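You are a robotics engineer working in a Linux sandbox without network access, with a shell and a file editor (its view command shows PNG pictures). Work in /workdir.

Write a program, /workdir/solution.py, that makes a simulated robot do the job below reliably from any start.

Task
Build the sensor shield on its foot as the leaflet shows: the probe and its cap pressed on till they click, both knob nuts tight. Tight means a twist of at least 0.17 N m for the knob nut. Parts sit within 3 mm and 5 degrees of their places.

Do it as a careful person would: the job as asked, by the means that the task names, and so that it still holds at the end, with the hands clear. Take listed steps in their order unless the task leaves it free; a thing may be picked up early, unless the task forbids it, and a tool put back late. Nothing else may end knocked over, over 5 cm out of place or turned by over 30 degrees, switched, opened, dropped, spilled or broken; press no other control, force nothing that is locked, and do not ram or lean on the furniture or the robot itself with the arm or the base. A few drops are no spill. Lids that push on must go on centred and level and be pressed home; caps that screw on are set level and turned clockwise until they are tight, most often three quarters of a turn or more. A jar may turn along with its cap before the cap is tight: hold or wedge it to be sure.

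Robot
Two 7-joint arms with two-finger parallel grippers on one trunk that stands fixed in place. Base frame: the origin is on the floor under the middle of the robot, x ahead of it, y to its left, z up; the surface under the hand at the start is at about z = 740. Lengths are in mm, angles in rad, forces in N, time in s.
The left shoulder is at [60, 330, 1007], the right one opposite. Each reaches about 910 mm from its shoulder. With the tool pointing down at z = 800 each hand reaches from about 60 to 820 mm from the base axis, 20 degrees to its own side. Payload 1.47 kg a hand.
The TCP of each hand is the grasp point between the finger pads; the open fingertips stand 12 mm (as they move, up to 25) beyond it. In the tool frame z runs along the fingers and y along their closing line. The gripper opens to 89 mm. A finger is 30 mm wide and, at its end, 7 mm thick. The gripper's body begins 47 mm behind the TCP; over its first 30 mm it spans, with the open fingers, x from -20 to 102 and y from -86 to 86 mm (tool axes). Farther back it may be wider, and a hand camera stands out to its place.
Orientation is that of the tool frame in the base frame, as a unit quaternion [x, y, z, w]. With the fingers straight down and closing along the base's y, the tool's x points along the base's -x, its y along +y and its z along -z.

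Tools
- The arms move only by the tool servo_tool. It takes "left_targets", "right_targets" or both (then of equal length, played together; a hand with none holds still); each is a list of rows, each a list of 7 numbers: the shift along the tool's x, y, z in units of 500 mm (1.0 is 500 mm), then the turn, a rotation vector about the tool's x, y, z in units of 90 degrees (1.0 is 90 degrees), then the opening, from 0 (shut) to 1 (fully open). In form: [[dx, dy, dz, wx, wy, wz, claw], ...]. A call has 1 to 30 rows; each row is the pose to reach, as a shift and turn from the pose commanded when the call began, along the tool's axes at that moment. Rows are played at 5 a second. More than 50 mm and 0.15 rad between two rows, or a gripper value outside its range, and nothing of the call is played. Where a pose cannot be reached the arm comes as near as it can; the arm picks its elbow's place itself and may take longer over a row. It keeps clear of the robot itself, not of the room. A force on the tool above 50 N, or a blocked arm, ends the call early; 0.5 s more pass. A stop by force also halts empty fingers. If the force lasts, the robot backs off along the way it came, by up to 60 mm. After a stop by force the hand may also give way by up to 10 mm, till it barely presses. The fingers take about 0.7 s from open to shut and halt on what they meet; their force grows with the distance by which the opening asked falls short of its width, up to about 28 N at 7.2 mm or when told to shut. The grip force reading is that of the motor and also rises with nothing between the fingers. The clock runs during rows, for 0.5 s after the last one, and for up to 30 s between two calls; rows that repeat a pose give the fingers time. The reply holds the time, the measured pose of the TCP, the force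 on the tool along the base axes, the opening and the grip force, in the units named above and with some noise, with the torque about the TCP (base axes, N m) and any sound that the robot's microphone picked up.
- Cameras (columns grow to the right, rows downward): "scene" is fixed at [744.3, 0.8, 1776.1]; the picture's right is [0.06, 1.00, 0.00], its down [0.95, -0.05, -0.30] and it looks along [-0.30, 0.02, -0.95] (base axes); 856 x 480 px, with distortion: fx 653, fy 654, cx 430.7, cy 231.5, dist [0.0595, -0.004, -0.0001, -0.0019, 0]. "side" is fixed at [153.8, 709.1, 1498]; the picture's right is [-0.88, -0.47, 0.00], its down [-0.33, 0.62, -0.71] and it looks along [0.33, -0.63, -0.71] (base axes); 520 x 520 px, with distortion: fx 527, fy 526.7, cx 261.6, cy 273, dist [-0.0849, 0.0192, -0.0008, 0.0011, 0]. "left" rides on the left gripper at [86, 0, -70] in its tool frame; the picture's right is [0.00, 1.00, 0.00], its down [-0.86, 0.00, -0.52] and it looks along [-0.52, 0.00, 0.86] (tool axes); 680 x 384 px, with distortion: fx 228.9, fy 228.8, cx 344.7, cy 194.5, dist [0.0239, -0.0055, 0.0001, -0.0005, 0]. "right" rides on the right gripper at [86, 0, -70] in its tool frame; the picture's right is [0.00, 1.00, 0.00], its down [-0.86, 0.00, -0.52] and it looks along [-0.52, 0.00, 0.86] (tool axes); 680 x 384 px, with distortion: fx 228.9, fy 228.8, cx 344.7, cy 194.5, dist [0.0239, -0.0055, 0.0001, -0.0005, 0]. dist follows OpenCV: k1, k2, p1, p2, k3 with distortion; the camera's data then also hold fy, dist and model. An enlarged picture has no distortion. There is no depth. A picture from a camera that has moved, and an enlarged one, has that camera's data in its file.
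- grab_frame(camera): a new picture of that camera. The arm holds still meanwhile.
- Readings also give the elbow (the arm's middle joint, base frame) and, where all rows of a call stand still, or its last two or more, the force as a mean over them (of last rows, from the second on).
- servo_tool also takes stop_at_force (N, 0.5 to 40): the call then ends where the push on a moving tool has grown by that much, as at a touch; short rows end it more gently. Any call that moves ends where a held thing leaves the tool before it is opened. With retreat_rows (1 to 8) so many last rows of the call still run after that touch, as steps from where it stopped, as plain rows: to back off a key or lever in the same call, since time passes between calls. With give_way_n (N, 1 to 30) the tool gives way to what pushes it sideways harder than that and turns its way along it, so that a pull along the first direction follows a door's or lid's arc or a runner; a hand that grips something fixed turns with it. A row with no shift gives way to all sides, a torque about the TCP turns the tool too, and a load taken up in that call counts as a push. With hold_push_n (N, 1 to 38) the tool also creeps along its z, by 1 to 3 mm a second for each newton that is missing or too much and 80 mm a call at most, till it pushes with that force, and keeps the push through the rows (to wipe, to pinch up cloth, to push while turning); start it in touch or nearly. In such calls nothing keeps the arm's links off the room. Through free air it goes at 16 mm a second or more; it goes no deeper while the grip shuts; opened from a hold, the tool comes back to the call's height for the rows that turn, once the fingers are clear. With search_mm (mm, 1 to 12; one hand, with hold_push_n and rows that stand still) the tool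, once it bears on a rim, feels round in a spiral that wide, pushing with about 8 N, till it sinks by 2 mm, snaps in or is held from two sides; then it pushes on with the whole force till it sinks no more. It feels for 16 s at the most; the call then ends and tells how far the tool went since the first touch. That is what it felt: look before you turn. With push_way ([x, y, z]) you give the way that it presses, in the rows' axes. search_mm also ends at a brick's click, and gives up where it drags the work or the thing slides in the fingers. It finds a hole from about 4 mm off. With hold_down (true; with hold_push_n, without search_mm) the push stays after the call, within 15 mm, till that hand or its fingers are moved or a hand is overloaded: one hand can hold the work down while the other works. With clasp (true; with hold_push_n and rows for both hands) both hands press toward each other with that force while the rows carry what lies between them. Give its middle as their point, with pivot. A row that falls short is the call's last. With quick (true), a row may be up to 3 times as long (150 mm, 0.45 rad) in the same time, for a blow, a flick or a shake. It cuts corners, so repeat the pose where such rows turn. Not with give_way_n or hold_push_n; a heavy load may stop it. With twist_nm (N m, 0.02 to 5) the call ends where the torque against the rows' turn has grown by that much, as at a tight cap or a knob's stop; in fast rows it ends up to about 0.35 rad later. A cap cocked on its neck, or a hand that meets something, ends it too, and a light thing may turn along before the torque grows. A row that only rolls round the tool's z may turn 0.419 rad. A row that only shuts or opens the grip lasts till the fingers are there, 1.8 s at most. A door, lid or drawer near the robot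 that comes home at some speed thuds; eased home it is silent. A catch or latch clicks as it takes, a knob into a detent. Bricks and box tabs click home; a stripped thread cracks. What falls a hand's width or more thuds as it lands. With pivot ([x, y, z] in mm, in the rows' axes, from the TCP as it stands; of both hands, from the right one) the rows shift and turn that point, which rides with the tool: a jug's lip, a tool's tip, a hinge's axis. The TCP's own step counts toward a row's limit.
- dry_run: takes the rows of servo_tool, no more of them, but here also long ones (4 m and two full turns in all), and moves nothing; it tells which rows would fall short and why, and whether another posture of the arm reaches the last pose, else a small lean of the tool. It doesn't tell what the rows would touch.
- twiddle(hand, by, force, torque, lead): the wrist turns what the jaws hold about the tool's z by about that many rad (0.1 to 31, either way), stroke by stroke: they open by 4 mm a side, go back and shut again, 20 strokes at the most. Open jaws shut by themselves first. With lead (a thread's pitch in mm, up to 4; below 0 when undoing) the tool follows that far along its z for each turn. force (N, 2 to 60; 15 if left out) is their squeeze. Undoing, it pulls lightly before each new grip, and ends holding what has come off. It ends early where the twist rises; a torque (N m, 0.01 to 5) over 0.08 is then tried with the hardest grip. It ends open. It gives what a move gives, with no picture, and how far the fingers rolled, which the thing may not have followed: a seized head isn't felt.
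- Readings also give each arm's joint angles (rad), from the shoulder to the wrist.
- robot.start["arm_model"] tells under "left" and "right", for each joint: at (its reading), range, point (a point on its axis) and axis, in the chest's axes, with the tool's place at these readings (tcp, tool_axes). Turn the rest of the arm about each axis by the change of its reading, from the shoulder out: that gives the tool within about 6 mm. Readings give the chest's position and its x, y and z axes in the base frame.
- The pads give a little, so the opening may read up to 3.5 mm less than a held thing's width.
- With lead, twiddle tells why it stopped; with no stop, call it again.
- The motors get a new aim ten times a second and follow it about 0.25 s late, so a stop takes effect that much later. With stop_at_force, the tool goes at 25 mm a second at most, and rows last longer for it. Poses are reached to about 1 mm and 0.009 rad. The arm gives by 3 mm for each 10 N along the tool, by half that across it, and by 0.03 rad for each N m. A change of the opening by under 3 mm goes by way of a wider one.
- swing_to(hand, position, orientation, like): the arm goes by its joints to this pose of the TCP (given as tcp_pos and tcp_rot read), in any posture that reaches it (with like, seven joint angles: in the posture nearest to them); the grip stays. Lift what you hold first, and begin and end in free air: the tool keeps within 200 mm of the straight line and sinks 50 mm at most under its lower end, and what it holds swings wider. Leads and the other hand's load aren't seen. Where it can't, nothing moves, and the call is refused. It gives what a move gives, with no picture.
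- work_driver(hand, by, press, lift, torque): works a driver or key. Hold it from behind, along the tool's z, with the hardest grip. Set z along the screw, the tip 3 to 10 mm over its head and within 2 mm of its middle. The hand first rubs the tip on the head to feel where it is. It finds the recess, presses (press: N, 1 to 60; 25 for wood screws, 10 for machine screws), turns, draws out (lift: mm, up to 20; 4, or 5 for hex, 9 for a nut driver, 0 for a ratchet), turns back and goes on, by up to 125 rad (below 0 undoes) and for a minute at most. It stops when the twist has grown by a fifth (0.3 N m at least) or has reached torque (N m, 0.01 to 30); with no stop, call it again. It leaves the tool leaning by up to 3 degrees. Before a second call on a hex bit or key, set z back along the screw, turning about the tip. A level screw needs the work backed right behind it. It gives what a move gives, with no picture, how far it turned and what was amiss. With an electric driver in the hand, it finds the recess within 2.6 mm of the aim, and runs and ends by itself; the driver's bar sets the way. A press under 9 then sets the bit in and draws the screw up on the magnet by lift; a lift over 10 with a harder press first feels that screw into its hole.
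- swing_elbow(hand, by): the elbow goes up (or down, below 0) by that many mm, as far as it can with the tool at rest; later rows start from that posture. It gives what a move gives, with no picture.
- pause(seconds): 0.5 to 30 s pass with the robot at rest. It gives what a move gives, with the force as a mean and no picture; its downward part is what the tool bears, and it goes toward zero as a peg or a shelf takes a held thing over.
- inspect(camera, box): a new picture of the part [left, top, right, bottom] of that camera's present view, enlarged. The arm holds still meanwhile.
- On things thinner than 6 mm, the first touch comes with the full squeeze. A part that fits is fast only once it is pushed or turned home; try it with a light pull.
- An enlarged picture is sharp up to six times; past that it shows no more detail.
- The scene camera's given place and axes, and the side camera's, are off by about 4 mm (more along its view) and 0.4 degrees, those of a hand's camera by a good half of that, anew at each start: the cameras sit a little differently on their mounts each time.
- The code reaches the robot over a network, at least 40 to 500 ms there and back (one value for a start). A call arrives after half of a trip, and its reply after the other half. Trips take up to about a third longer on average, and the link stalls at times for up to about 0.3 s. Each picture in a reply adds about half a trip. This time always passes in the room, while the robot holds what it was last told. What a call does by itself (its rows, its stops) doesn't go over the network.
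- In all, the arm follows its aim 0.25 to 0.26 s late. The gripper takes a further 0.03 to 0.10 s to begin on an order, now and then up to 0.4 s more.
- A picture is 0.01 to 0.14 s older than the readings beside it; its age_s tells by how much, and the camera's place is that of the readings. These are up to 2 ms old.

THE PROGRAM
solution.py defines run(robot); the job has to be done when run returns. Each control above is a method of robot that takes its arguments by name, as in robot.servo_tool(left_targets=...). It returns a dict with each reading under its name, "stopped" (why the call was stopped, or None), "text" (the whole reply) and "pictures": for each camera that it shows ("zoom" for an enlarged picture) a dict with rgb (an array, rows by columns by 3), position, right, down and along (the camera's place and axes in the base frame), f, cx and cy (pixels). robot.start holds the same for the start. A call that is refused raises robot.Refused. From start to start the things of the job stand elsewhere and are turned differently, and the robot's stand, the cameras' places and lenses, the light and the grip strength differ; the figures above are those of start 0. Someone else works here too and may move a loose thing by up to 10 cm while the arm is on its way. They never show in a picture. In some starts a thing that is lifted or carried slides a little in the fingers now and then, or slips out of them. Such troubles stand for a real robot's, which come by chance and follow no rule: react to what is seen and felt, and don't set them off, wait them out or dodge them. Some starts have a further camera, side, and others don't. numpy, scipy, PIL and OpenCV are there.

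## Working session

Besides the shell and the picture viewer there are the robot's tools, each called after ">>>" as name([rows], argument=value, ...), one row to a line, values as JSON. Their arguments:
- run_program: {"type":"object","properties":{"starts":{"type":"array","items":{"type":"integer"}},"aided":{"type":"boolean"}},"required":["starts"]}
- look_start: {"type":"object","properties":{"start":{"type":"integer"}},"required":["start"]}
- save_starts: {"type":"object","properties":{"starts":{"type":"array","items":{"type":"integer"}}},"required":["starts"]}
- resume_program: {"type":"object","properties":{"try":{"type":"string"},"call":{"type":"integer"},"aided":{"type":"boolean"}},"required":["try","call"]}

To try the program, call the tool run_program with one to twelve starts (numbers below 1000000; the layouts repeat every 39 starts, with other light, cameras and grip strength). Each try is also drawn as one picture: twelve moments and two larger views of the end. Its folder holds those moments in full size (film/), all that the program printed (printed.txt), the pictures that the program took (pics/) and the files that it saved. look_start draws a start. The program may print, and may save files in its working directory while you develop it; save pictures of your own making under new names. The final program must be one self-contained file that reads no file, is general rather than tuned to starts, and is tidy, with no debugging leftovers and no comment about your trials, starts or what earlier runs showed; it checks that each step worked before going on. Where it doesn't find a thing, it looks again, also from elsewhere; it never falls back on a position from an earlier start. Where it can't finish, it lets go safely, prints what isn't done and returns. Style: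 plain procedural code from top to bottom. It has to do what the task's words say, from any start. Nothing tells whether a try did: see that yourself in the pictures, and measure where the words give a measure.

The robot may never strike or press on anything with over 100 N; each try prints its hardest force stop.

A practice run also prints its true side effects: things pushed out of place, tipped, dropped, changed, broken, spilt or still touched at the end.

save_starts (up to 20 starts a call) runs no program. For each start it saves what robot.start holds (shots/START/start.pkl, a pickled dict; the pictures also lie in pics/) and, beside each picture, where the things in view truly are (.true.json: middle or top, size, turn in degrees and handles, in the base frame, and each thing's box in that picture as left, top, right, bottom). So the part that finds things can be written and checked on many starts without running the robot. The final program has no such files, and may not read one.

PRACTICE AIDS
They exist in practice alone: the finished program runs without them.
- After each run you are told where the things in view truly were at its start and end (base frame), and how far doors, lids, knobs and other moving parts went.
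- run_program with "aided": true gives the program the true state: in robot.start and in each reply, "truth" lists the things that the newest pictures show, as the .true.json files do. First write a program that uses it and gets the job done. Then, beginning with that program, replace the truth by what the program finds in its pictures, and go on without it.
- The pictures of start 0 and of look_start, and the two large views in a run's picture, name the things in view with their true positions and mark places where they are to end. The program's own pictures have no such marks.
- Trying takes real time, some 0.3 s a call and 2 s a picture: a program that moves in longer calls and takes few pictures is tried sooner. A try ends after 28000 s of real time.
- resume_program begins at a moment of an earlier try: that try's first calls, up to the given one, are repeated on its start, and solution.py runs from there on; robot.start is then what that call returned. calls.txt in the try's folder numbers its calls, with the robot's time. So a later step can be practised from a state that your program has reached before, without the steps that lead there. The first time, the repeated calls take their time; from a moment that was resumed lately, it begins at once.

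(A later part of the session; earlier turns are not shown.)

>>> run_program(starts=[18,24,6,37,2,1,5,7,10,11,16,17], aided=true)

```text
start 18: the program ran to its end; ended at 1568 s after 892 calls; force stops 1, the hardest at 56 N; side effects: none; picture: runs/018_start18/film.png
truly, at the start (base frame, mm): shield spacer middle [486.0, 77.0, 759.0], turned 91.0 degrees; shield spacer middle [436.0, -279.0, 748.0], turned 1.0 degrees; louvre ring middle [535.0, 185.0, 763.0], turned -90.0 degrees; shield spacer middle [563.0, -396.0, 748.0], turned 60.0 degrees; shield spacer middle [424.0, -90.0, 748.0], turned -40.0 degrees; louvre ring middle [535.0, 335.0, 763.0], turned -90.0 degrees; shield spacer middle [441.0, 30.0, 748.0], turned -149.0 degrees; shield spacer middle [595.0, -141.0, 759.0], turned -60.0 degrees; louvre ring middle [685.0, 185.0, 763.0], turned -90.0 degrees; shield spacer middle [564.0, -189.0, 759.0], turned -47.0 degrees; shield spacer middle [565.0, -81.0, 759.0], turned -163.0 degrees; louvre ring middle [685.0, 335.0, 763.0], turned -90.0 degrees; shield spacer middle [529.0, -338.0, 759.0], turned -19.0 degrees; shield spacer middle [540.0, -12.0, 759.0], turned 9.0 degrees; shield roof middle [680.0, -150.0, 764.0], turned -90.0 degrees; temperature probe middle [426.0, -134.0, 748.0], turned 90.0 degrees
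truly, at the end (base frame, mm): shield spacer middle [580.0, 33.0, 849.0], turned 50.0 degrees; shield spacer middle [543.0, -31.0, 830.0], turned 75.0 degrees; louvre ring middle [561.0, 1.0, 820.0], turned -120.0 degrees; shield spacer middle [580.0, 32.0, 830.0], turned 69.0 degrees; shield spacer middle [543.0, -31.0, 775.0], turned -29.0 degrees; louvre ring middle [561.0, 0.0, 838.0], turned -120.0 degrees; shield spacer middle [543.0, -31.0, 849.0], turned -99.0 degrees; shield spacer middle [543.0, -32.0, 793.0], turned -35.0 degrees; louvre ring middle [563.0, 1.0, 783.0], turned -120.0 degrees; shield spacer middle [580.0, 33.0, 812.0], turned -2.0 degrees; shield spacer middle [580.0, 32.0, 775.0], turned 177.0 degrees; louvre ring middle [561.0, 1.0, 802.0], turned -120.0 degrees; shield spacer middle [543.0, -31.0, 812.0], turned -31.0 degrees; shield spacer middle [580.0, 33.0, 793.0], turned 78.0 degrees; shield roof middle [561.0, 2.0, 858.0], turned -120.0 degrees; temperature probe middle [562.0, 1.0, 791.0], turned -39.0 degrees
Trying a spacer of level 3 again: the left hand did not get to [659.  36. 920.].
Trying again: the right hand did not get to [655.  36. 941.].
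Trying again: the right hand did not get to [655.  36. 941.].
The sensor shield is built.

start 24: the program ran to its end; ended at 879 s after 496 calls; force stops 0; side effects: none; picture: runs/018_start24/film.png
truly, at the start (base frame, mm): shield spacer middle [337.0, -203.0, 748.0], turned 124.0 degrees; shield spacer middle [334.0, -239.0, 748.0], turned -80.0 degrees; louvre ring middle [435.0, 235.0, 763.0], turned -90.0 degrees; shield spacer middle [325.0, -145.0, 748.0], turned -29.0 degrees; shield spacer middle [641.0, -338.0, 746.0], turned 180.0 degrees; louvre ring middle [435.0, 385.0, 763.0], turned -90.0 degrees; shield spacer middle [490.0, -103.0, 759.0], turned 50.0 degrees; shield spacer middle [322.0, -276.0, 748.0], turned -20.0 degrees; louvre ring middle [585.0, 235.0, 763.0], turned -90.0 degrees; shield spacer middle [437.0, -111.0, 759.0], turned -152.0 degrees; shield spacer middle [489.0, -67.0, 759.0], turned 10.0 degrees; louvre ring middle [585.0, 385.0, 763.0], turned -90.0 degrees; shield spacer middle [385.0, -149.0, 759.0], turned 2.0 degrees; shield spacer middle [502.0, -321.0, 759.0], turned -168.0 degrees; shield roof middle [580.0, -100.0, 764.0], turned -90.0 degrees; temperature probe middle [325.0, -16.0, 748.0], turned -93.0 degrees
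truly, at the end (base frame, mm): shield spacer middle [530.0, 33.0, 830.0], turned -164.0 degrees; shield spacer middle [530.0, 107.0, 830.0], turned -69.0 degrees; louvre ring middle [531.0, 71.0, 783.0], turned -90.0 degrees; shield spacer middle [530.0, 33.0, 793.0], turned -105.0 degrees; shield spacer middle [641.0, -338.0, 746.0], turned 180.0 degrees; louvre ring middle [530.0, 70.0, 838.0], turned -90.0 degrees; shield spacer middle [530.0, 108.0, 775.0], turned 28.0 degrees; shield spacer middle [530.0, 107.0, 811.0], turned 33.0 degrees; louvre ring middle [530.0, 70.0, 820.0], turned -90.0 degrees; shield spacer middle [531.0, 33.0, 811.0], turned -92.0 degrees; shield spacer middle [530.0, 34.0, 775.0], turned 32.0 degrees; louvre ring middle [530.0, 70.0, 801.0], turned -90.0 degrees; shield spacer middle [530.0, 108.0, 848.0], turned -64.0 degrees; shield spacer middle [531.0, 107.0, 793.0], turned -98.0 degrees; shield roof middle [580.0, -100.0, 764.0], turned -90.0 degrees; temperature probe middle [530.0, 70.0, 791.0], turned 76.0 degrees
Stopped: no spacer is found that a hand can take.
Not done: a spacer of level 5, the roof, a knob nut, a knob nut, the last check of the nuts.

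start 6: the program ran to its end; ended at 767 s after 513 calls; force stops 0; side effects: none; picture: runs/018_start6/film.png
truly, at the start (base frame, mm): shield spacer middle [378.0, -32.0, 759.0], turned 116.0 degrees; shield spacer middle [496.0, 201.0, 759.0], turned -167.0 degrees; louvre ring middle [326.0, 278.0, 763.0], turned 95.0 degrees; shield spacer middle [577.0, 93.0, 759.0], turned 73.0 degrees; shield spacer middle [266.0, 70.0, 746.0], turned -83.0 degrees; louvre ring middle [385.0, 435.0, 763.0], turned -90.0 degrees; shield spacer middle [466.0, -294.0, 748.0], turned -161.0 degrees; shield spacer middle [272.0, 111.0, 748.0], turned 147.0 degrees; louvre ring middle [535.0, 285.0, 763.0], turned -90.0 degrees; shield spacer middle [332.0, -272.0, 759.0], turned 81.0 degrees; shield spacer middle [289.0, -143.0, 746.0], turned 144.0 degrees; louvre ring middle [535.0, 435.0, 763.0], turned -90.0 degrees; shield spacer middle [553.0, -272.0, 759.0], turned -37.0 degrees; shield spacer middle [279.0, -3.0, 748.0], turned -138.0 degrees; shield roof middle [500.0, -36.0, 764.0], turned -4.0 degrees; temperature probe middle [441.0, 301.0, 775.0], turned 21.0 degrees
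truly, at the end (base frame, mm): shield spacer middle [480.0, 82.0, 775.0], turned 126.0 degrees; shield spacer middle [480.0, 82.0, 811.0], turned -159.0 degrees; louvre ring middle [480.0, 119.0, 820.0], turned 89.0 degrees; shield spacer middle [480.0, 157.0, 793.0], turned 75.0 degrees; shield spacer middle [479.0, 157.0, 830.0], turned 159.0 degrees; louvre ring middle [480.0, 119.0, 838.0], turned -90.0 degrees; shield spacer middle [480.0, 82.0, 830.0], turned -160.0 degrees; shield spacer middle [481.0, 83.0, 793.0], turned -145.0 degrees; louvre ring middle [480.0, 119.0, 783.0], turned -90.0 degrees; shield spacer middle [479.0, 156.0, 811.0], turned 132.0 degrees; shield spacer middle [289.0, -143.0, 746.0], turned 144.0 degrees; louvre ring middle [479.0, 120.0, 801.0], turned -90.0 degrees; shield spacer middle [480.0, 157.0, 848.0], turned -34.0 degrees; shield spacer middle [480.0, 156.0, 775.0], turned -82.0 degrees; shield roof middle [500.0, -36.0, 764.0], turned -4.0 degrees; temperature probe middle [480.0, 120.0, 791.0], turned 21.0 degrees
Stopped: no spacer is found that a hand can take.
Not done: a spacer of level 5, the roof, a knob nut, a knob nut, the last check of the nuts.

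start 37: the program ran to its end; ended at 1288 s after 685 calls; force stops 0; side effects: none; picture: runs/018_start37/film.png
truly, at the start (base frame, mm): shield spacer middle [759.0, 117.0, 759.0], turned 35.0 degrees; shield spacer middle [725.0, -218.0, 759.0], turned 51.0 degrees; louvre ring middle [535.0, 335.0, 763.0], turned -90.0 degrees; shield spacer middle [504.0, 228.0, 759.0], turned -14.0 degrees; shield spacer middle [711.0, 252.0, 759.0], turned 97.0 degrees; louvre ring middle [535.0, 485.0, 763.0], turned -90.0 degrees; shield spacer middle [589.0, -239.0, 748.0], turned -55.0 degrees; shield spacer middle [439.0, -155.0, 748.0], turned 124.0 degrees; louvre ring middle [685.0, 335.0, 763.0], turned -90.0 degrees; shield spacer middle [590.0, 57.0, 759.0], turned -97.0 degrees; shield spacer middle [538.0, 137.0, 759.0], turned -152.0 degrees; louvre ring middle [685.0, 485.0, 763.0], turned -90.0 degrees; shield spacer middle [533.0, 56.0, 759.0], turned -19.0 degrees; shield spacer middle [439.0, 69.0, 748.0], turned 157.0 degrees; shield roof middle [680.0, 0.0, 764.0], turned -90.0 degrees; temperature probe middle [531.0, 14.0, 775.0], turned -123.0 degrees
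truly, at the end (base frame, mm): shield spacer middle [631.0, 207.0, 812.0], turned 2.0 degrees; shield spacer middle [631.0, 134.0, 830.0], turned 156.0 degrees; louvre ring middle [630.0, 170.0, 838.0], turned -90.0 degrees; shield spacer middle [631.0, 207.0, 849.0], turned 1.0 degrees; shield spacer middle [631.0, 207.0, 793.0], turned 92.0 degrees; louvre ring middle [630.0, 171.0, 820.0], turned -90.0 degrees; shield spacer middle [630.0, 134.0, 849.0], turned -56.0 degrees; shield spacer middle [630.0, 134.0, 812.0], turned -162.0 degrees; louvre ring middle [631.0, 170.0, 783.0], turned -90.0 degrees; shield spacer middle [630.0, 133.0, 775.0], turned -88.0 degrees; shield spacer middle [630.0, 207.0, 775.0], turned -108.0 degrees; louvre ring middle [631.0, 170.0, 802.0], turned -91.0 degrees; shield spacer middle [630.0, 134.0, 793.0], turned -58.0 degrees; shield spacer middle [631.0, 207.0, 830.0], turned -130.0 degrees; shield roof middle [631.0, 171.0, 858.0], turned -91.0 degrees; temperature probe middle [631.0, 171.0, 791.0], turned -78.0 degrees
Trying a spacer of level 3 again: the spacer is not between the fingers.
Stopped: no nut is found that a hand can take.
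Not done: a knob nut, the last check of the nuts.

start 2: the program ran to its end; ended at 1331 s after 811 calls; force stops 0; side effects: none; picture: runs/018_start2/film.png
truly, at the start (base frame, mm): shield spacer middle [547.0, -68.0, 759.0], turned 39.0 degrees; shield spacer middle [746.0, -262.0, 746.0], turned 84.0 degrees; louvre ring middle [493.0, 177.0, 763.0], turned 77.0 degrees; shield spacer middle [391.0, -100.0, 746.0], turned 90.0 degrees; shield spacer middle [415.0, -179.0, 759.0], turned 130.0 degrees; louvre ring middle [485.0, 335.0, 763.0], turned -90.0 degrees; shield spacer middle [417.0, -399.0, 748.0], turned 156.0 degrees; shield spacer middle [509.0, -62.0, 759.0], turned 15.0 degrees; louvre ring middle [635.0, 185.0, 763.0], turned -90.0 degrees; shield spacer middle [389.0, -234.0, 748.0], turned 50.0 degrees; shield spacer middle [734.0, -287.0, 748.0], turned -46.0 degrees; louvre ring middle [635.0, 335.0, 763.0], turned -90.0 degrees; shield spacer middle [481.0, -238.0, 759.0], turned 93.0 degrees; shield spacer middle [385.0, -148.0, 748.0], turned -15.0 degrees; shield roof middle [630.0, -150.0, 764.0], turned -90.0 degrees; temperature probe middle [391.0, 272.0, 764.0], turned -169.0 degrees
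truly, at the end (base frame, mm): shield spacer middle [637.0, -115.0, 775.0], turned 34.0 degrees; shield spacer middle [500.0, 126.0, 757.0], turned 90.0 degrees; louvre ring middle [639.0, -78.0, 783.0], turned 88.0 degrees; shield spacer middle [637.0, -115.0, 831.0], turned 169.0 degrees; shield spacer middle [640.0, -41.0, 793.0], turned 157.0 degrees; louvre ring middle [638.0, -78.0, 855.0], turned -93.0 degrees; shield spacer middle [640.0, -41.0, 831.0], turned 152.0 degrees; shield spacer middle [640.0, -42.0, 775.0], turned -17.0 degrees; louvre ring middle [638.0, -78.0, 801.0], turned -93.0 degrees; shield spacer middle [636.0, -115.0, 812.0], turned 58.0 degrees; shield spacer middle [732.0, -75.0, 746.0], turned -77.0 degrees; louvre ring middle [639.0, -77.0, 820.0], turned -94.0 degrees; shield spacer middle [636.0, -115.0, 793.0], turned 63.0 degrees; shield spacer middle [640.0, -41.0, 812.0], turned 21.0 degrees; shield roof middle [647.0, -198.0, 764.0], turned -100.0 degrees; temperature probe middle [639.0, -78.0, 791.0], turned 129.0 degrees
Trying a spacer of level 3 again: the left hand did not get to [ 581.   20. 1000.].
Trying a spacer of level 5 again: the spacer has shifted too far in the fingers.
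Trying a spacer of level 5 again: the rods are not in sight.
Trying a spacer of level 5 again: the rods are not in sight.
Trying a spacer of level 5 again: the rods are not in sight.
Trying a spacer of level 5 again: the rods are not in sight.
Trying a spacer of level 5 again: the rods are not in sight.
Trying a spacer of level 5 again: the rods are not in sight.
Trying a spacer of level 5 again: the rods are not in sight.
Trying a spacer of level 5 again: the rods are not in sight.
Trying a spacer of level 5 again: the rods are not in sight.
Stopped: a spacer of level 5 does not get to its place.
Not done: a spacer of level 5, the roof, a knob nut, a knob nut, the last check of the nuts.

start 1: the program ran to its end; ended at 1429 s after 818 calls; force stops 0; side effects: none; picture: runs/018_start1/film.png
truly, at the start (base frame, mm): shield spacer middle [372.0, -155.0, 748.0], turned -57.0 degrees; shield spacer middle [391.0, 291.0, 746.0], turned -97.0 degrees; louvre ring middle [485.0, 285.0, 763.0], turned -90.0 degrees; shield spacer middle [577.0, 29.0, 759.0], turned 83.0 degrees; shield spacer middle [711.0, -77.0, 759.0], turned -3.0 degrees; louvre ring middle [485.0, 435.0, 763.0], turned -90.0 degrees; shield spacer middle [551.0, -23.0, 759.0], turned -161.0 degrees; shield spacer middle [417.0, -291.0, 748.0], turned -88.0 degrees; louvre ring middle [635.0, 285.0, 763.0], turned -90.0 degrees; shield spacer middle [386.0, -78.0, 746.0], turned -84.0 degrees; shield spacer middle [732.0, -222.0, 748.0], turned -58.0 degrees; louvre ring middle [635.0, 435.0, 763.0], turned -90.0 degrees; shield spacer middle [504.0, -302.0, 746.0], turned 1.0 degrees; shield spacer middle [380.0, -45.0, 748.0], turned 8.0 degrees; shield roof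 middle [630.0, -50.0, 764.0], turned -90.0 degrees; temperature probe middle [679.0, 80.0, 775.0], turned -169.0 degrees
truly, at the end (base frame, mm): shield spacer middle [577.0, 83.0, 775.0], turned -17.0 degrees; shield spacer middle [584.0, 157.0, 849.0], turned -31.0 degrees; louvre ring middle [580.0, 119.0, 820.0], turned -96.0 degrees; shield spacer middle [584.0, 155.0, 793.0], turned 77.0 degrees; shield spacer middle [576.0, 83.0, 849.0], turned -5.0 degrees; louvre ring middle [580.0, 120.0, 838.0], turned -96.0 degrees; shield spacer middle [584.0, 157.0, 775.0], turned -123.0 degrees; shield spacer middle [576.0, 83.0, 812.0], turned -91.0 degrees; louvre ring middle [580.0, 119.0, 783.0], turned -96.0 degrees; shield spacer middle [584.0, 156.0, 830.0], turned 138.0 degrees; shield spacer middle [577.0, 83.0, 830.0], turned 29.0 degrees; louvre ring middle [581.0, 118.0, 802.0], turned -96.0 degrees; shield spacer middle [577.0, 82.0, 793.0], turned -107.0 degrees; shield spacer middle [585.0, 156.0, 812.0], turned 1.0 degrees; shield roof middle [580.0, 120.0, 858.0], turned -96.0 degrees; temperature probe middle [581.0, 119.0, 791.0], turned -145.0 degrees
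Trying a spacer of level 1 again: the spacer is not between the fingers.
The sensor shield is built.

start 5: the program ran to its end; ended at 310 s after 178 calls; force stops 0; side effects: rs cap is still touched; picture: runs/018_start5/film.png
truly, at the start (base frame, mm): shield spacer middle [567.0, 204.0, 759.0], turned -156.0 degrees; shield spacer middle [633.0, 60.0, 759.0], turned 176.0 degrees; louvre ring middle [435.0, 285.0, 763.0], turned -90.0 degrees; shield spacer middle [356.0, 188.0, 759.0], turned -171.0 degrees; shield spacer middle [662.0, 125.0, 759.0], turned 91.0 degrees; louvre ring middle [435.0, 435.0, 763.0], turned -90.0 degrees; shield spacer middle [374.0, -7.0, 759.0], turned 84.0 degrees; shield spacer middle [691.0, -145.0, 748.0], turned -135.0 degrees; louvre ring middle [585.0, 285.0, 763.0], turned -90.0 degrees; shield spacer middle [328.0, -52.0, 748.0], turned -13.0 degrees; shield spacer middle [471.0, -299.0, 748.0], turned -67.0 degrees; louvre ring middle [585.0, 435.0, 763.0], turned -90.0 degrees; shield spacer middle [322.0, -239.0, 746.0], turned -89.0 degrees; shield spacer middle [341.0, -293.0, 748.0], turned 70.0 degrees; shield roof middle [580.0, -50.0, 764.0], turned -90.0 degrees; temperature probe middle [445.0, 8.0, 775.0], turned 133.0 degrees
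truly, at the end (base frame, mm): shield spacer middle [567.0, 204.0, 759.0], turned -156.0 degrees; shield spacer middle [633.0, 60.0, 759.0], turned 176.0 degrees; louvre ring middle [435.0, 285.0, 763.0], turned -90.0 degrees; shield spacer middle [356.0, 188.0, 759.0], turned -171.0 degrees; shield spacer middle [662.0, 125.0, 759.0], turned 91.0 degrees; louvre ring middle [435.0, 435.0, 763.0], turned -90.0 degrees; shield spacer middle [374.0, -7.0, 759.0], turned 84.0 degrees; shield spacer middle [691.0, -145.0, 748.0], turned -135.0 degrees; louvre ring middle [585.0, 285.0, 763.0], turned -90.0 degrees; shield spacer middle [328.0, -52.0, 748.0], turned -13.0 degrees; shield spacer middle [471.0, -299.0, 748.0], turned -67.0 degrees; louvre ring middle [585.0, 435.0, 763.0], turned -90.0 degrees; shield spacer middle [322.0, -239.0, 746.0], turned -89.0 degrees; shield spacer middle [341.0, -293.0, 748.0], turned 70.0 degrees; shield roof middle [580.0, -50.0, 764.0], turned -90.0 degrees; temperature probe middle [503.0, -125.0, 775.0], turned 128.0 degrees
Trying the cap again: the cap has shifted too far in the fingers.
Stopped: the right hand did not get to [ 500. -128.  797.].
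While clearing the hands: the right hand did not get to [ 500. -128.  797.].
Not done: the cap, a spacer of level 1, a spacer of level 1, ring 1, a spacer of level 2, a spacer of level 2, ring 2, a spacer of level 3, a spacer of level 3, ring 3, a spacer of level 4, a spacer of level 4, ring 4, a spacer of level 5, a spacer of level 5, the roof, a knob nut, a knob nut, the last check of the nuts, the clicks of the probe and its cap.

start 7: the program ran to its end; ended at 369 s after 211 calls; force stops 1, the hardest at 50 N; side effects: rs cap is still touched; picture: runs/018_start7/film.png
truly, at the start (base frame, mm): shield spacer middle [338.0, -180.0, 748.0], turned 108.0 degrees; shield spacer middle [338.0, 310.0, 748.0], turned 121.0 degrees; louvre ring middle [435.0, 335.0, 763.0], turned -90.0 degrees; shield spacer middle [665.0, 126.0, 759.0], turned 48.0 degrees; shield spacer middle [404.0, -219.0, 759.0], turned -44.0 degrees; louvre ring middle [435.0, 485.0, 763.0], turned -90.0 degrees; shield spacer middle [336.0, -31.0, 748.0], turned 151.0 degrees; shield spacer middle [430.0, -25.0, 759.0], turned 127.0 degrees; louvre ring middle [585.0, 335.0, 763.0], turned -90.0 degrees; shield spacer middle [377.0, 30.0, 759.0], turned -86.0 degrees; shield spacer middle [655.0, 92.0, 759.0], turned 8.0 degrees; louvre ring middle [585.0, 485.0, 763.0], turned -90.0 degrees; shield spacer middle [334.0, -217.0, 748.0], turned 15.0 degrees; shield spacer middle [493.0, 20.0, 759.0], turned -96.0 degrees; shield roof middle [580.0, 0.0, 764.0], turned -90.0 degrees; temperature probe middle [326.0, -109.0, 764.0], turned 34.0 degrees
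truly, at the end (base frame, mm): shield spacer middle [338.0, -180.0, 748.0], turned 108.0 degrees; shield spacer middle [338.0, 310.0, 748.0], turned 121.0 degrees; louvre ring middle [435.0, 335.0, 763.0], turned -90.0 degrees; shield spacer middle [665.0, 126.0, 759.0], turned 48.0 degrees; shield spacer middle [404.0, -219.0, 759.0], turned -44.0 degrees; louvre ring middle [435.0, 485.0, 763.0], turned -90.0 degrees; shield spacer middle [336.0, -31.0, 748.0], turned 151.0 degrees; shield spacer middle [430.0, -25.0, 759.0], turned 127.0 degrees; louvre ring middle [585.0, 335.0, 763.0], turned -90.0 degrees; shield spacer middle [377.0, 30.0, 759.0], turned -86.0 degrees; shield spacer middle [655.0, 92.0, 759.0], turned 8.0 degrees; louvre ring middle [585.0, 485.0, 763.0], turned -90.0 degrees; shield spacer middle [334.0, -217.0, 748.0], turned 15.0 degrees; shield spacer middle [493.0, 20.0, 759.0], turned -96.0 degrees; shield roof middle [580.0, 0.0, 764.0], turned -90.0 degrees; temperature probe middle [400.0, 99.0, 775.0], turned -10.0 degrees
Trying the cap again: the cap does not click home.
Stopped: the right hand did not get to [400. 100. 801.].
While clearing the hands: the right hand did not get to [400. 100. 801.].
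Not done: the cap, a spacer of level 1, a spacer of level 1, ring 1, a spacer of level 2, a spacer of level 2, ring 2, a spacer of level 3, a spacer of level 3, ring 3, a spacer of level 4, a spacer of level 4, ring 4, a spacer of level 5, a spacer of level 5, the roof, a knob nut, a knob nut, the last check of the nuts, the clicks of the probe and its cap.

start 10: the program ran to its end; ended at 2046 s after 1152 calls; force stops 6, the hardest at 68 N; side effects: none; picture: runs/018_start10/film.png
truly, at the start (base frame, mm): shield spacer middle [436.0, 34.0, 748.0], turned 127.0 degrees; shield spacer middle [515.0, -145.0, 759.0], turned -172.0 degrees; louvre ring middle [535.0, 185.0, 763.0], turned -90.0 degrees; shield spacer middle [438.0, -8.0, 748.0], turned 97.0 degrees; shield spacer middle [458.0, -191.0, 759.0], turned 2.0 degrees; louvre ring middle [535.0, 335.0, 763.0], turned -90.0 degrees; shield spacer middle [665.0, -406.0, 746.0], turned -9.0 degrees; shield spacer middle [590.0, -146.0, 759.0], turned 44.0 degrees; louvre ring middle [685.0, 185.0, 763.0], turned -90.0 degrees; shield spacer middle [778.0, -259.0, 748.0], turned -38.0 degrees; shield spacer middle [796.0, -293.0, 746.0], turned -91.0 degrees; louvre ring middle [685.0, 335.0, 763.0], turned -90.0 degrees; shield spacer middle [433.0, -95.0, 748.0], turned 115.0 degrees; shield spacer middle [517.0, -184.0, 759.0], turned 49.0 degrees; shield roof middle [680.0, -150.0, 764.0], turned -90.0 degrees; temperature probe middle [593.0, -198.0, 775.0], turned 174.0 degrees
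truly, at the end (base frame, mm): shield spacer middle [631.0, -18.0, 812.0], turned -147.0 degrees; shield spacer middle [635.0, 56.0, 812.0], turned -161.0 degrees; louvre ring middle [634.0, 19.0, 783.0], turned -93.0 degrees; shield spacer middle [636.0, 57.0, 830.0], turned 36.0 degrees; shield spacer middle [636.0, 56.0, 793.0], turned -48.0 degrees; louvre ring middle [633.0, 20.0, 838.0], turned -93.0 degrees; shield spacer middle [631.0, -17.0, 849.0], turned 17.0 degrees; shield spacer middle [636.0, 56.0, 775.0], turned 103.0 degrees; louvre ring middle [633.0, 19.0, 802.0], turned -93.0 degrees; shield spacer middle [631.0, -17.0, 830.0], turned -118.0 degrees; shield spacer middle [635.0, 56.0, 849.0], turned 161.0 degrees; louvre ring middle [633.0, 19.0, 820.0], turned -93.0 degrees; shield spacer middle [632.0, -18.0, 793.0], turned 153.0 degrees; shield spacer middle [631.0, -17.0, 775.0], turned 26.0 degrees; shield roof middle [634.0, 20.0, 858.0], turned -94.0 degrees; temperature probe middle [634.0, 19.0, 791.0], turned 170.0 degrees
Trying a spacer of level 1 again: the spacer is not between the fingers.
Trying a spacer of level 5 again: the right hand did not get to [630. -36. 890.].
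Trying a spacer of level 5 again: the right hand did not get to [630. -36. 890.].
Trying a spacer of level 5 again: the right hand did not get to [630. -36. 889.].
Trying a spacer of level 5 again: the right hand did not get to [631. -37. 889.].
Trying a spacer of level 5 again: the right hand did not get to [630. -39. 890.].
Trying a spacer of level 5 again: the right hand did not get to [630. -37. 889.].
Trying again: the nuts still give.
Trying again: the nuts still give.
Stopped: the nuts still give.
Not done: the last check of the nuts.

start 11: the program ran to its end; ended at 895 s after 632 calls; force stops 1, the hardest at 79 N; side effects: none; picture: runs/018_start11/film.png
truly, at the start (base frame, mm): shield spacer middle [477.0, -441.0, 748.0], turned 157.0 degrees; shield spacer middle [692.0, -280.0, 759.0], turned -161.0 degrees; louvre ring middle [535.0, 135.0, 763.0], turned -90.0 degrees; shield spacer middle [434.0, -391.0, 746.0], turned 91.0 degrees; shield spacer middle [752.0, -47.0, 759.0], turned 154.0 degrees; louvre ring middle [535.0, 285.0, 763.0], turned -90.0 degrees; shield spacer middle [579.0, -222.0, 759.0], turned 108.0 degrees; shield spacer middle [480.0, -214.0, 759.0], turned -137.0 degrees; louvre ring middle [685.0, 135.0, 763.0], turned -90.0 degrees; shield spacer middle [557.0, -129.0, 759.0], turned -79.0 degrees; shield spacer middle [442.0, -328.0, 746.0], turned -90.0 degrees; louvre ring middle [685.0, 285.0, 763.0], turned -90.0 degrees; shield spacer middle [778.0, -311.0, 746.0], turned -89.0 degrees; shield spacer middle [429.0, -215.0, 748.0], turned -170.0 degrees; shield roof middle [691.0, -192.0, 764.0], turned -96.0 degrees; temperature probe middle [425.0, -150.0, 764.0], turned 118.0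 degrees
truly, at the end (base frame, mm): shield spacer middle [630.0, -67.0, 811.0], turned 158.0 degrees; shield spacer middle [631.0, 7.0, 775.0], turned -113.0 degrees; louvre ring middle [630.0, -29.0, 783.0], turned -90.0 degrees; shield spacer middle [630.0, -67.0, 830.0], turned 115.0 degrees; shield spacer middle [630.0, 7.0, 830.0], turned -159.0 degrees; louvre ring middle [630.0, -30.0, 838.0], turned -90.0 degrees; shield spacer middle [630.0, -67.0, 775.0], turned 156.0 degrees; shield spacer middle [630.0, 7.0, 811.0], turned -71.0 degrees; louvre ring middle [630.0, -31.0, 801.0], turned -91.0 degrees; shield spacer middle [630.0, 6.0, 793.0], turned -106.0 degrees; shield spacer middle [630.0, 7.0, 848.0], turned 104.0 degrees; louvre ring middle [630.0, -30.0, 820.0], turned -90.0 degrees; shield spacer middle [631.0, -67.0, 848.0], turned 15.0 degrees; shield spacer middle [630.0, -67.0, 793.0], turned 146.0 degrees; shield roof middle [691.0, -192.0, 764.0], turned -96.0 degrees; temperature probe middle [630.0, -30.0, 791.0], turned 57.0 degrees
Trying a spacer of level 5 again: the left hand did not get to [631.  31. 885.].
Stopped: the right hand did not get to [ 692. -191.  884.].
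Not done: the roof, a knob nut, a knob nut, the last check of the nuts.

start 16: the program ran to its end; ended at 1525 s after 901 calls; force stops 0; side effects: none; picture: runs/018_start16/film.png
truly, at the start (base frame, mm): shield spacer middle [389.0, 226.0, 759.0], turned -180.0 degrees; shield spacer middle [615.0, -40.0, 759.0], turned -82.0 degrees; louvre ring middle [385.0, 335.0, 763.0], turned -90.0 degrees; shield spacer middle [282.0, 227.0, 746.0], turned 89.0 degrees; shield spacer middle [286.0, -155.0, 746.0], turned -85.0 degrees; louvre ring middle [385.0, 485.0, 763.0], turned -90.0 degrees; shield spacer middle [290.0, -102.0, 748.0], turned -173.0 degrees; shield spacer middle [566.0, -219.0, 759.0], turned 0.0 degrees; louvre ring middle [535.0, 335.0, 763.0], turned -90.0 degrees; shield spacer middle [646.0, -173.0, 748.0], turned 155.0 degrees; shield spacer middle [329.0, 14.0, 759.0], turned -57.0 degrees; louvre ring middle [535.0, 485.0, 763.0], turned -90.0 degrees; shield spacer middle [413.0, -220.0, 759.0], turned -50.0 degrees; shield spacer middle [408.0, -20.0, 759.0], turned -34.0 degrees; shield roof middle [530.0, 0.0, 764.0], turned -90.0 degrees; temperature probe middle [277.0, 111.0, 764.0], turned 131.0 degrees
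truly, at the end (base frame, mm): shield spacer middle [480.0, 136.0, 775.0], turned -175.0 degrees; shield spacer middle [483.0, 210.0, 775.0], turned -85.0 degrees; louvre ring middle [481.0, 173.0, 820.0], turned -92.0 degrees; shield spacer middle [483.0, 210.0, 830.0], turned -82.0 degrees; shield spacer middle [479.0, 137.0, 849.0], turned -80.0 degrees; louvre ring middle [482.0, 173.0, 838.0], turned -93.0 degrees; shield spacer middle [480.0, 137.0, 830.0], turned -100.0 degrees; shield spacer middle [483.0, 210.0, 848.0], turned -3.0 degrees; louvre ring middle [482.0, 172.0, 802.0], turned -93.0 degrees; shield spacer middle [480.0, 137.0, 812.0], turned 139.0 degrees; shield spacer middle [483.0, 210.0, 793.0], turned -47.0 degrees; louvre ring middle [481.0, 173.0, 783.0], turned -93.0 degrees; shield spacer middle [480.0, 136.0, 793.0], turned 3.0 degrees; shield spacer middle [483.0, 210.0, 812.0], turned 43.0 degrees; shield roof middle [482.0, 174.0, 858.0], turned -93.0 degrees; temperature probe middle [482.0, 173.0, 791.0], turned 68.0 degrees
Trying a spacer of level 3 again: the left hand did not get to [486. 210. 957.].
Trying ring 4 again: the ring does not go over the rod.
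The sensor shield is built.

start 17: the program ran to its end; ended at 2046 s after 1084 calls; force stops 0; side effects: none; picture: runs/018_start17/film.png
truly, at the start (base frame, mm): shield spacer middle [391.0, -299.0, 748.0], turned -103.0 degrees; shield spacer middle [427.0, 11.0, 759.0], turned -33.0 degrees; louvre ring middle [324.0, 249.0, 763.0], turned -117.0 degrees; shield spacer middle [321.0, -295.0, 748.0], turned 53.0 degrees; shield spacer middle [635.0, -219.0, 746.0], turned -89.0 degrees; louvre ring middle [385.0, 435.0, 763.0], turned -90.0 degrees; shield spacer middle [285.0, -198.0, 746.0], turned 82.0 degrees; shield spacer middle [383.0, 149.0, 759.0], turned -105.0 degrees; louvre ring middle [535.0, 285.0, 763.0], turned -90.0 degrees; shield spacer middle [279.0, 119.0, 746.0], turned -90.0 degrees; shield spacer middle [286.0, -23.0, 746.0], turned 89.0 degrees; louvre ring middle [535.0, 435.0, 763.0], turned -90.0 degrees; shield spacer middle [291.0, 39.0, 746.0], turned 86.0 degrees; shield spacer middle [289.0, -54.0, 748.0], turned 167.0 degrees; shield roof middle [561.0, -43.0, 764.0], turned 178.0 degrees; temperature probe middle [282.0, 72.0, 764.0], turned 18.0 degrees
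truly, at the end (base frame, mm): shield spacer middle [471.0, 74.0, 793.0], turned -128.0 degrees; shield spacer middle [490.0, 146.0, 775.0], turned -6.0 degrees; louvre ring middle [480.0, 110.0, 783.0], turned -105.0 degrees; shield spacer middle [489.0, 146.0, 812.0], turned 46.0 degrees; shield spacer middle [489.0, 146.0, 849.0], turned -171.0 degrees; louvre ring middle [480.0, 110.0, 838.0], turned -105.0 degrees; shield spacer middle [471.0, 75.0, 812.0], turned 172.0 degrees; shield spacer middle [490.0, 146.0, 793.0], turned 179.0 degrees; louvre ring middle [480.0, 110.0, 820.0], turned -105.0 degrees; shield spacer middle [471.0, 74.0, 775.0], turned -157.0 degrees; shield spacer middle [471.0, 75.0, 830.0], turned -142.0 degrees; louvre ring middle [480.0, 110.0, 802.0], turned -106.0 degrees; shield spacer middle [472.0, 75.0, 849.0], turned 56.0 degrees; shield spacer middle [489.0, 146.0, 830.0], turned -123.0 degrees; shield roof middle [480.0, 111.0, 858.0], turned -104.0 degrees; temperature probe middle [480.0, 111.0, 791.0], turned -53.0 degrees
Trying the cap again: the cap is not between the fingers.
Trying a spacer of level 5 again: the spacer sticks on the rod.
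Trying a spacer of level 5 again: the spacer has fallen off.
Trying a knob nut again: the nut is not between the fingers.
Trying a knob nut again: the nut is not between the fingers.
Trying a knob nut again: the nut is not between the fingers.
Trying a knob nut again: the nut is not between the fingers.
Trying a knob nut again: the nut is not between the fingers.
Trying a knob nut again: the nut is not between the fingers.
Trying a knob nut again: the nut is not between the fingers.
The sensor shield is built.
```

```bash
cd /workdir
for s in 5 7; do echo == $s; grep -v '^settle' runs/018_start$s/o.txt | sed -n '5,$p' | cut -c1-200 | head -48; done
```

```text
== 5
look_closely t117 c41 v18 probe [445.4   8.8 774.5] 0.35 -> probe [445.4   9.  774.5] 0.45 n19
line_up t117 c41 v18 right probe [445.4   9.  774.5] 0.45 way [315   0   0  10] -> press yaw -75 tilt 0 cost 1.3
seen_in_hand t124 c47 v19  d [-1.   0.1 -0. ] rot [ 0. -0.  0.] score 0.44 offset [0.3  0.51 0.99]
pick_up t126 c48 v19 w 15.8 held [-1.6  0.1 36.6]
shift_foot t129 c51 v20  [0.22 0.03] 0.15 -> [530.23 121.07] 90.4
seen_in_hand t132 c53 v21  d [ 0.  -0.   0.4] rot [ 0.  0. -0.] score 0.41 offset [0.3  0.4  1.07]
   > lower<press_on<put [142.2, 63] [529.8 123.4 811.5] F [-1.1, -0.2, 0.3] T [0.0, 0.02, -0.01] w 15.8 row 7: FORCE {}
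   > lower<press_on<put [143.8, 64] [529.9 123.4 811.5] F [-0.2, -0.3, 1.5] T [0.0, -0.02, 0.04] w 15.8 row 4: FORCE {}
   > lower<press_on<put [145.4, 65] [529.9 122.9 811.2] F [-0.4, -1.0, 0.4] T [-0.01, 0.02, 0.02] w 15.8 row 5: FORCE {}
   > press_on<put<do_step [149.8, 66] [530.  121.3 803.9] F [0.1, 0.4, 1.0] T [0.0, 0.02, 0.0] w 15.8 row 5: it sank and bears again, or is held from two sides {'went': [0.0, -1.6, -7.4], 'heard': 'sn
push_home t158 c72 v21 True clicks 1 F [-1.3, -2.1, 5.0] z [530.2  121.5  803.87]
press_on t158 c72 v21 off [ 0.5 -1.1 -0.1] F [-1.3, -2.1, 5.0] w 15.8
sits_right t160 c75 v22 True
do_step t160 c75 v22 checkpoint 1 built 2 real 367

look_closely t165 c79 v23 cap [486.2  -0.2 765. ] 0.54 -> cap [486.   -0.3 765. ] 0.58 n18
line_up t165 c79 v23 right cap [486.   -0.3 765. ] 0.58 way [270   0   0  10] -> press yaw -120 tilt 0 cost 1.1
seen_in_hand t172 c84 v24  d [ 0. -0. -0.] rot [ 0.  0. -0.] score 0.56 offset [0.03 0.31 0.74]
pick_up t174 c85 v24 w 18.4 held [ 0.3 -0.  32.9]
shift_foot t178 c89 v25  [0.15 0.22] -0.05 -> [530.38 121.29] 90.3
seen_in_hand t180 c91 v26  d [0.  0.  0.1] rot [-0.  0. -0.] score 0.51 offset [-0.09  0.46  1.09]
   > push_home<press_on<put [196.7, 102] [530.5 121.7 826.1] F [-2.5, -4.9, 9.7] T [-0.2, 0.13, 0.03] w 18.4  {'heard': 'snap, pop'}
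push_home t209 c111 v26 False clicks 1 F [2.6, 2.6, 5.7] z [532.61 124.96 825.99]
push_home t223 c121 v26 False clicks 1 F [2.7, 3.0, 5.4] z [532.41 124.66 826.09]
shift_foot t233 c126 v27  [0.06 0.56] 0.00 -> [530.44 121.85] 90.3
seen_in_hand t235 c128 v28  d [-0.  -0.1 -1.1] rot [-0.  -6.5  0. ] score 0.46 offset [-0.07  0.68  1.12]
   > lower<press_on<put [247.7, 137] [529.2 120.  832.6] F [-1.0, -0.4, 0.7] T [-0.02, -0.02, 0.02] w 18.4 row 21: FORCE {}
   > lower<press_on<put [249.4, 138] [529.3 119.9 832.5] F [-0.6, 0.0, -0.1] T [-0.03, 0.04, 0.02] w 18.4 row 5: FORCE {}
   > lower<press_on<put [251.1, 139] [529.2 119.7 832.3] F [-0.1, -0.9, 0.5] T [-0.02, -0.01, -0.01] w 18.4 row 5: FORCE {}
   > press_on<put<do_step [255.4, 140] [530.  120.  825.6] F [-0.9, -1.2, 0.1] T [-0.08, 0.04, 0.02] w 18.4 row 5: it sank and bears again, or is held from two sides {'went': [0.5, 0.5, -6.5]}
push_home t274 c154 v28 False clicks 1 F [1.4, 1.8, 7.4] z [532.33 123.98 825.02]
push_home t288 c164 v28 False clicks 1 F [1.9, 2.5, 6.0] z [532.43 124.08 825.02]
shift_foot t298 c169 v29  [0.75 0.22] -0.09 -> [531.19 122.07] 90.3
seen_in_hand t300 c171 v30  d [ 0.1  0.  -1. ] rot [-0.  -2.6 -0. ] score 0.61 offset [-0.13  0.24  0.87]
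 TROUBLE in press_on [299.9, 171] the cap has shifted too far in the fingers
 TROUBLE in do_step [306.2, 175] the right hand did not get to [ 500. -128.  797.]
real 564 sim [310.3, 178]
== 7
look_closely t121 c41 v18 probe [ 326.1 -108.6  763.5] 0.28 -> probe [ 326.4 -108.6  763.5] 0.39 n18
line_up t121 c41 v18 right probe [ 326.4 -108.6  763.5] 0.39 way [ 0  0  0 10] -> press yaw -75 tilt 0 cost 1.6
seen_in_hand t128 c46 v19  d [-0.3  0.1 -0. ] rot [0. 0. 0.] score 0.41 offset [-0.42  0.06 -0.12]
pick_up t129 c47 v19 w 15.6 held [-0.1  0.1 36.7]
shift_foot t133 c50 v20  [ 0.18 -0.37] 0.10 -> [529.52 169.95] 90.2
seen_in_hand t135 c52 v21  d [0.  0.1 0.2] rot [-0.  0.  0.] score 0.38 offset [-0.45  0.14 -0.34]
   > lower<press_on<put [139.9, 56] [530.6 170.3 810.8] F [0.2, 0.6, -0.5] T [-0.03, 0.01, 0.0] w 15.6 row 8: FORCE {}
   > lower<press_on<put [141.6, 57] [530.4 170.3 810.5] F [-1.5, -0.6, -0.1] T [-0.03, 0.02, -0.01] w 15.6 row 5: FORCE {}
   > lower<press_on<put [143.2, 58] [530.4 170.2 810.5] F [-1.3, -1.5, 0.8] T [0.0, -0.01, -0.02] w 15.6 row 5: FORCE {}
   > press_on<put<do_step [146.5, 59] [529.8 169.4 803.5] F [0.9, 0.1, 0.3] T [0.01, -0.02, -0.03] w 15.6 row 5: it sank and bears again, or is held from two sides {'went': [-0.8, -0.8, -6.8], 'heard'
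push_home t155 c66 v21 True clicks 1 F [-2.9, -2.0, 5.5] z [529.95 169.64 803.46]
press_on t155 c66 v21 off [ 0.5 -0.3 -0.4] F [-2.9, -2.0, 5.5] w 15.6
sits_right t158 c69 v22 True
do_step t158 c69 v22 checkpoint 1 built 2 real 401

look_closely t162 c73 v23 cap [392.5 231.6 765. ] 0.55 -> cap [392.3 230.6 765. ] 0.50 n17
line_up t162 c73 v23 right cap [392.3 230.6 765. ] 0.50 way [255   0   0  10] -> press yaw -135 tilt 0 cost 1.2
seen_in_hand t170 c79 v24  d [0. 0. 0.] rot [ 0. -0.  0.] score 0.49 offset [-0.49  0.    0.03]
pick_up t171 c80 v24 w 18.3 held [-0.4  0.  36.8]
shift_foot t174 c83 v25  [-0.21  0.31] -0.24 -> [529.31 170.26] 89.9
seen_in_hand t176 c85 v26  d [-0.  -0.   0.1] rot [0. 0. 0.] score 0.49 offset [-0.85 -0.25 -0.02]
   > lower<press_on<put [189.8, 96] [530.  170.4 834.6] F [-0.6, -0.5, 1.4] T [-0.01, 0.01, -0.02] w 18.3 row 2: FORCE {}
   > press_on<put<do_step [208.3, 98] [529.1 171.5 829.3] F [0.4, -5.3, 9.6] T [-0.3, -0.01, 0.02] w 18.3  {'went': [-0.4, 1.0, -1.9], 'heard': 'snap, pop'}
push_home t220 c107 v26 False clicks 1 F [3.8, -1.2, 6.1] z [530.85 173.65 829.48]
push_home t234 c117 v26 False clicks 1 F [4.7, 0.7, 5.7] z [530.95 173.95 829.18]
shift_foot t243 c122 v27  [0.03 0.62] 0.05 -> [529.34 170.89] 90.0
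seen_in_hand t245 c124 v28  d [-0.   0.1 -1.1] rot [0. 0. 0.] score 0.43 offset [-0.97  0.05 -0.02]
   > lower<press_on<put [252.4, 127] [530.3 171.3 835.6] F [0.3, 0.0, 0.4] T [-0.01, 0.05, 0.01] w 18.3 row 22: FORCE {}
   > lower<press_on<put [253.9, 128] [530.2 171.4 835.5] F [-0.1, -0.1, 0.5] T [-0.07, 0.02, -0.02] w 18.3 row 4: FORCE {}
push_home t276 c145 v28 False clicks 1 F [3.5, 2.8, 4.7] z [532.43 174.05 829.18]
push_home t290 c156 v28 False clicks 1 F [1.7, 2.0, 6.5] z [532.93 174.15 828.98]
shift_foot t300 c161 v29  [0.47 0.25] 0.05 -> [529.81 171.14] 90.0
seen_in_hand t302 c163 v30  d [-0.  -0.1 -0.7] rot [ 0.  -2.3 -0. ] score 0.54 offset [-0.97 -0.29 -0.45]
push_home t336 c189 v30 False clicks 1 F [0.5, 1.8, 7.9] z [531.83 173.11 828.35]
push_home t349 c199 v30 False clicks 1 F [2.8, 2.3, 4.1] z [531.43 172.81 828.25]
shift_foot t358 c204 v31  [0.34 0.5 ] -0.05 -> [530.15 171.64] 90.0
 TROUBLE in press_on [360.2, 205] the cap does not click home
 TROUBLE in do_step [364.8, 208] the right hand did not get to [400. 100. 801.]
   > travel<put<free_hand [368.9, 211] [399.   99.7 810.3] F [-0.2, 0.1, -0.5] T [0.01, -0.03, -0.02] w 18.3 row 1: the force on the tool passed its limit at 50 N (the readings are from after the stop
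real 681 sim [368.9, 211]
```

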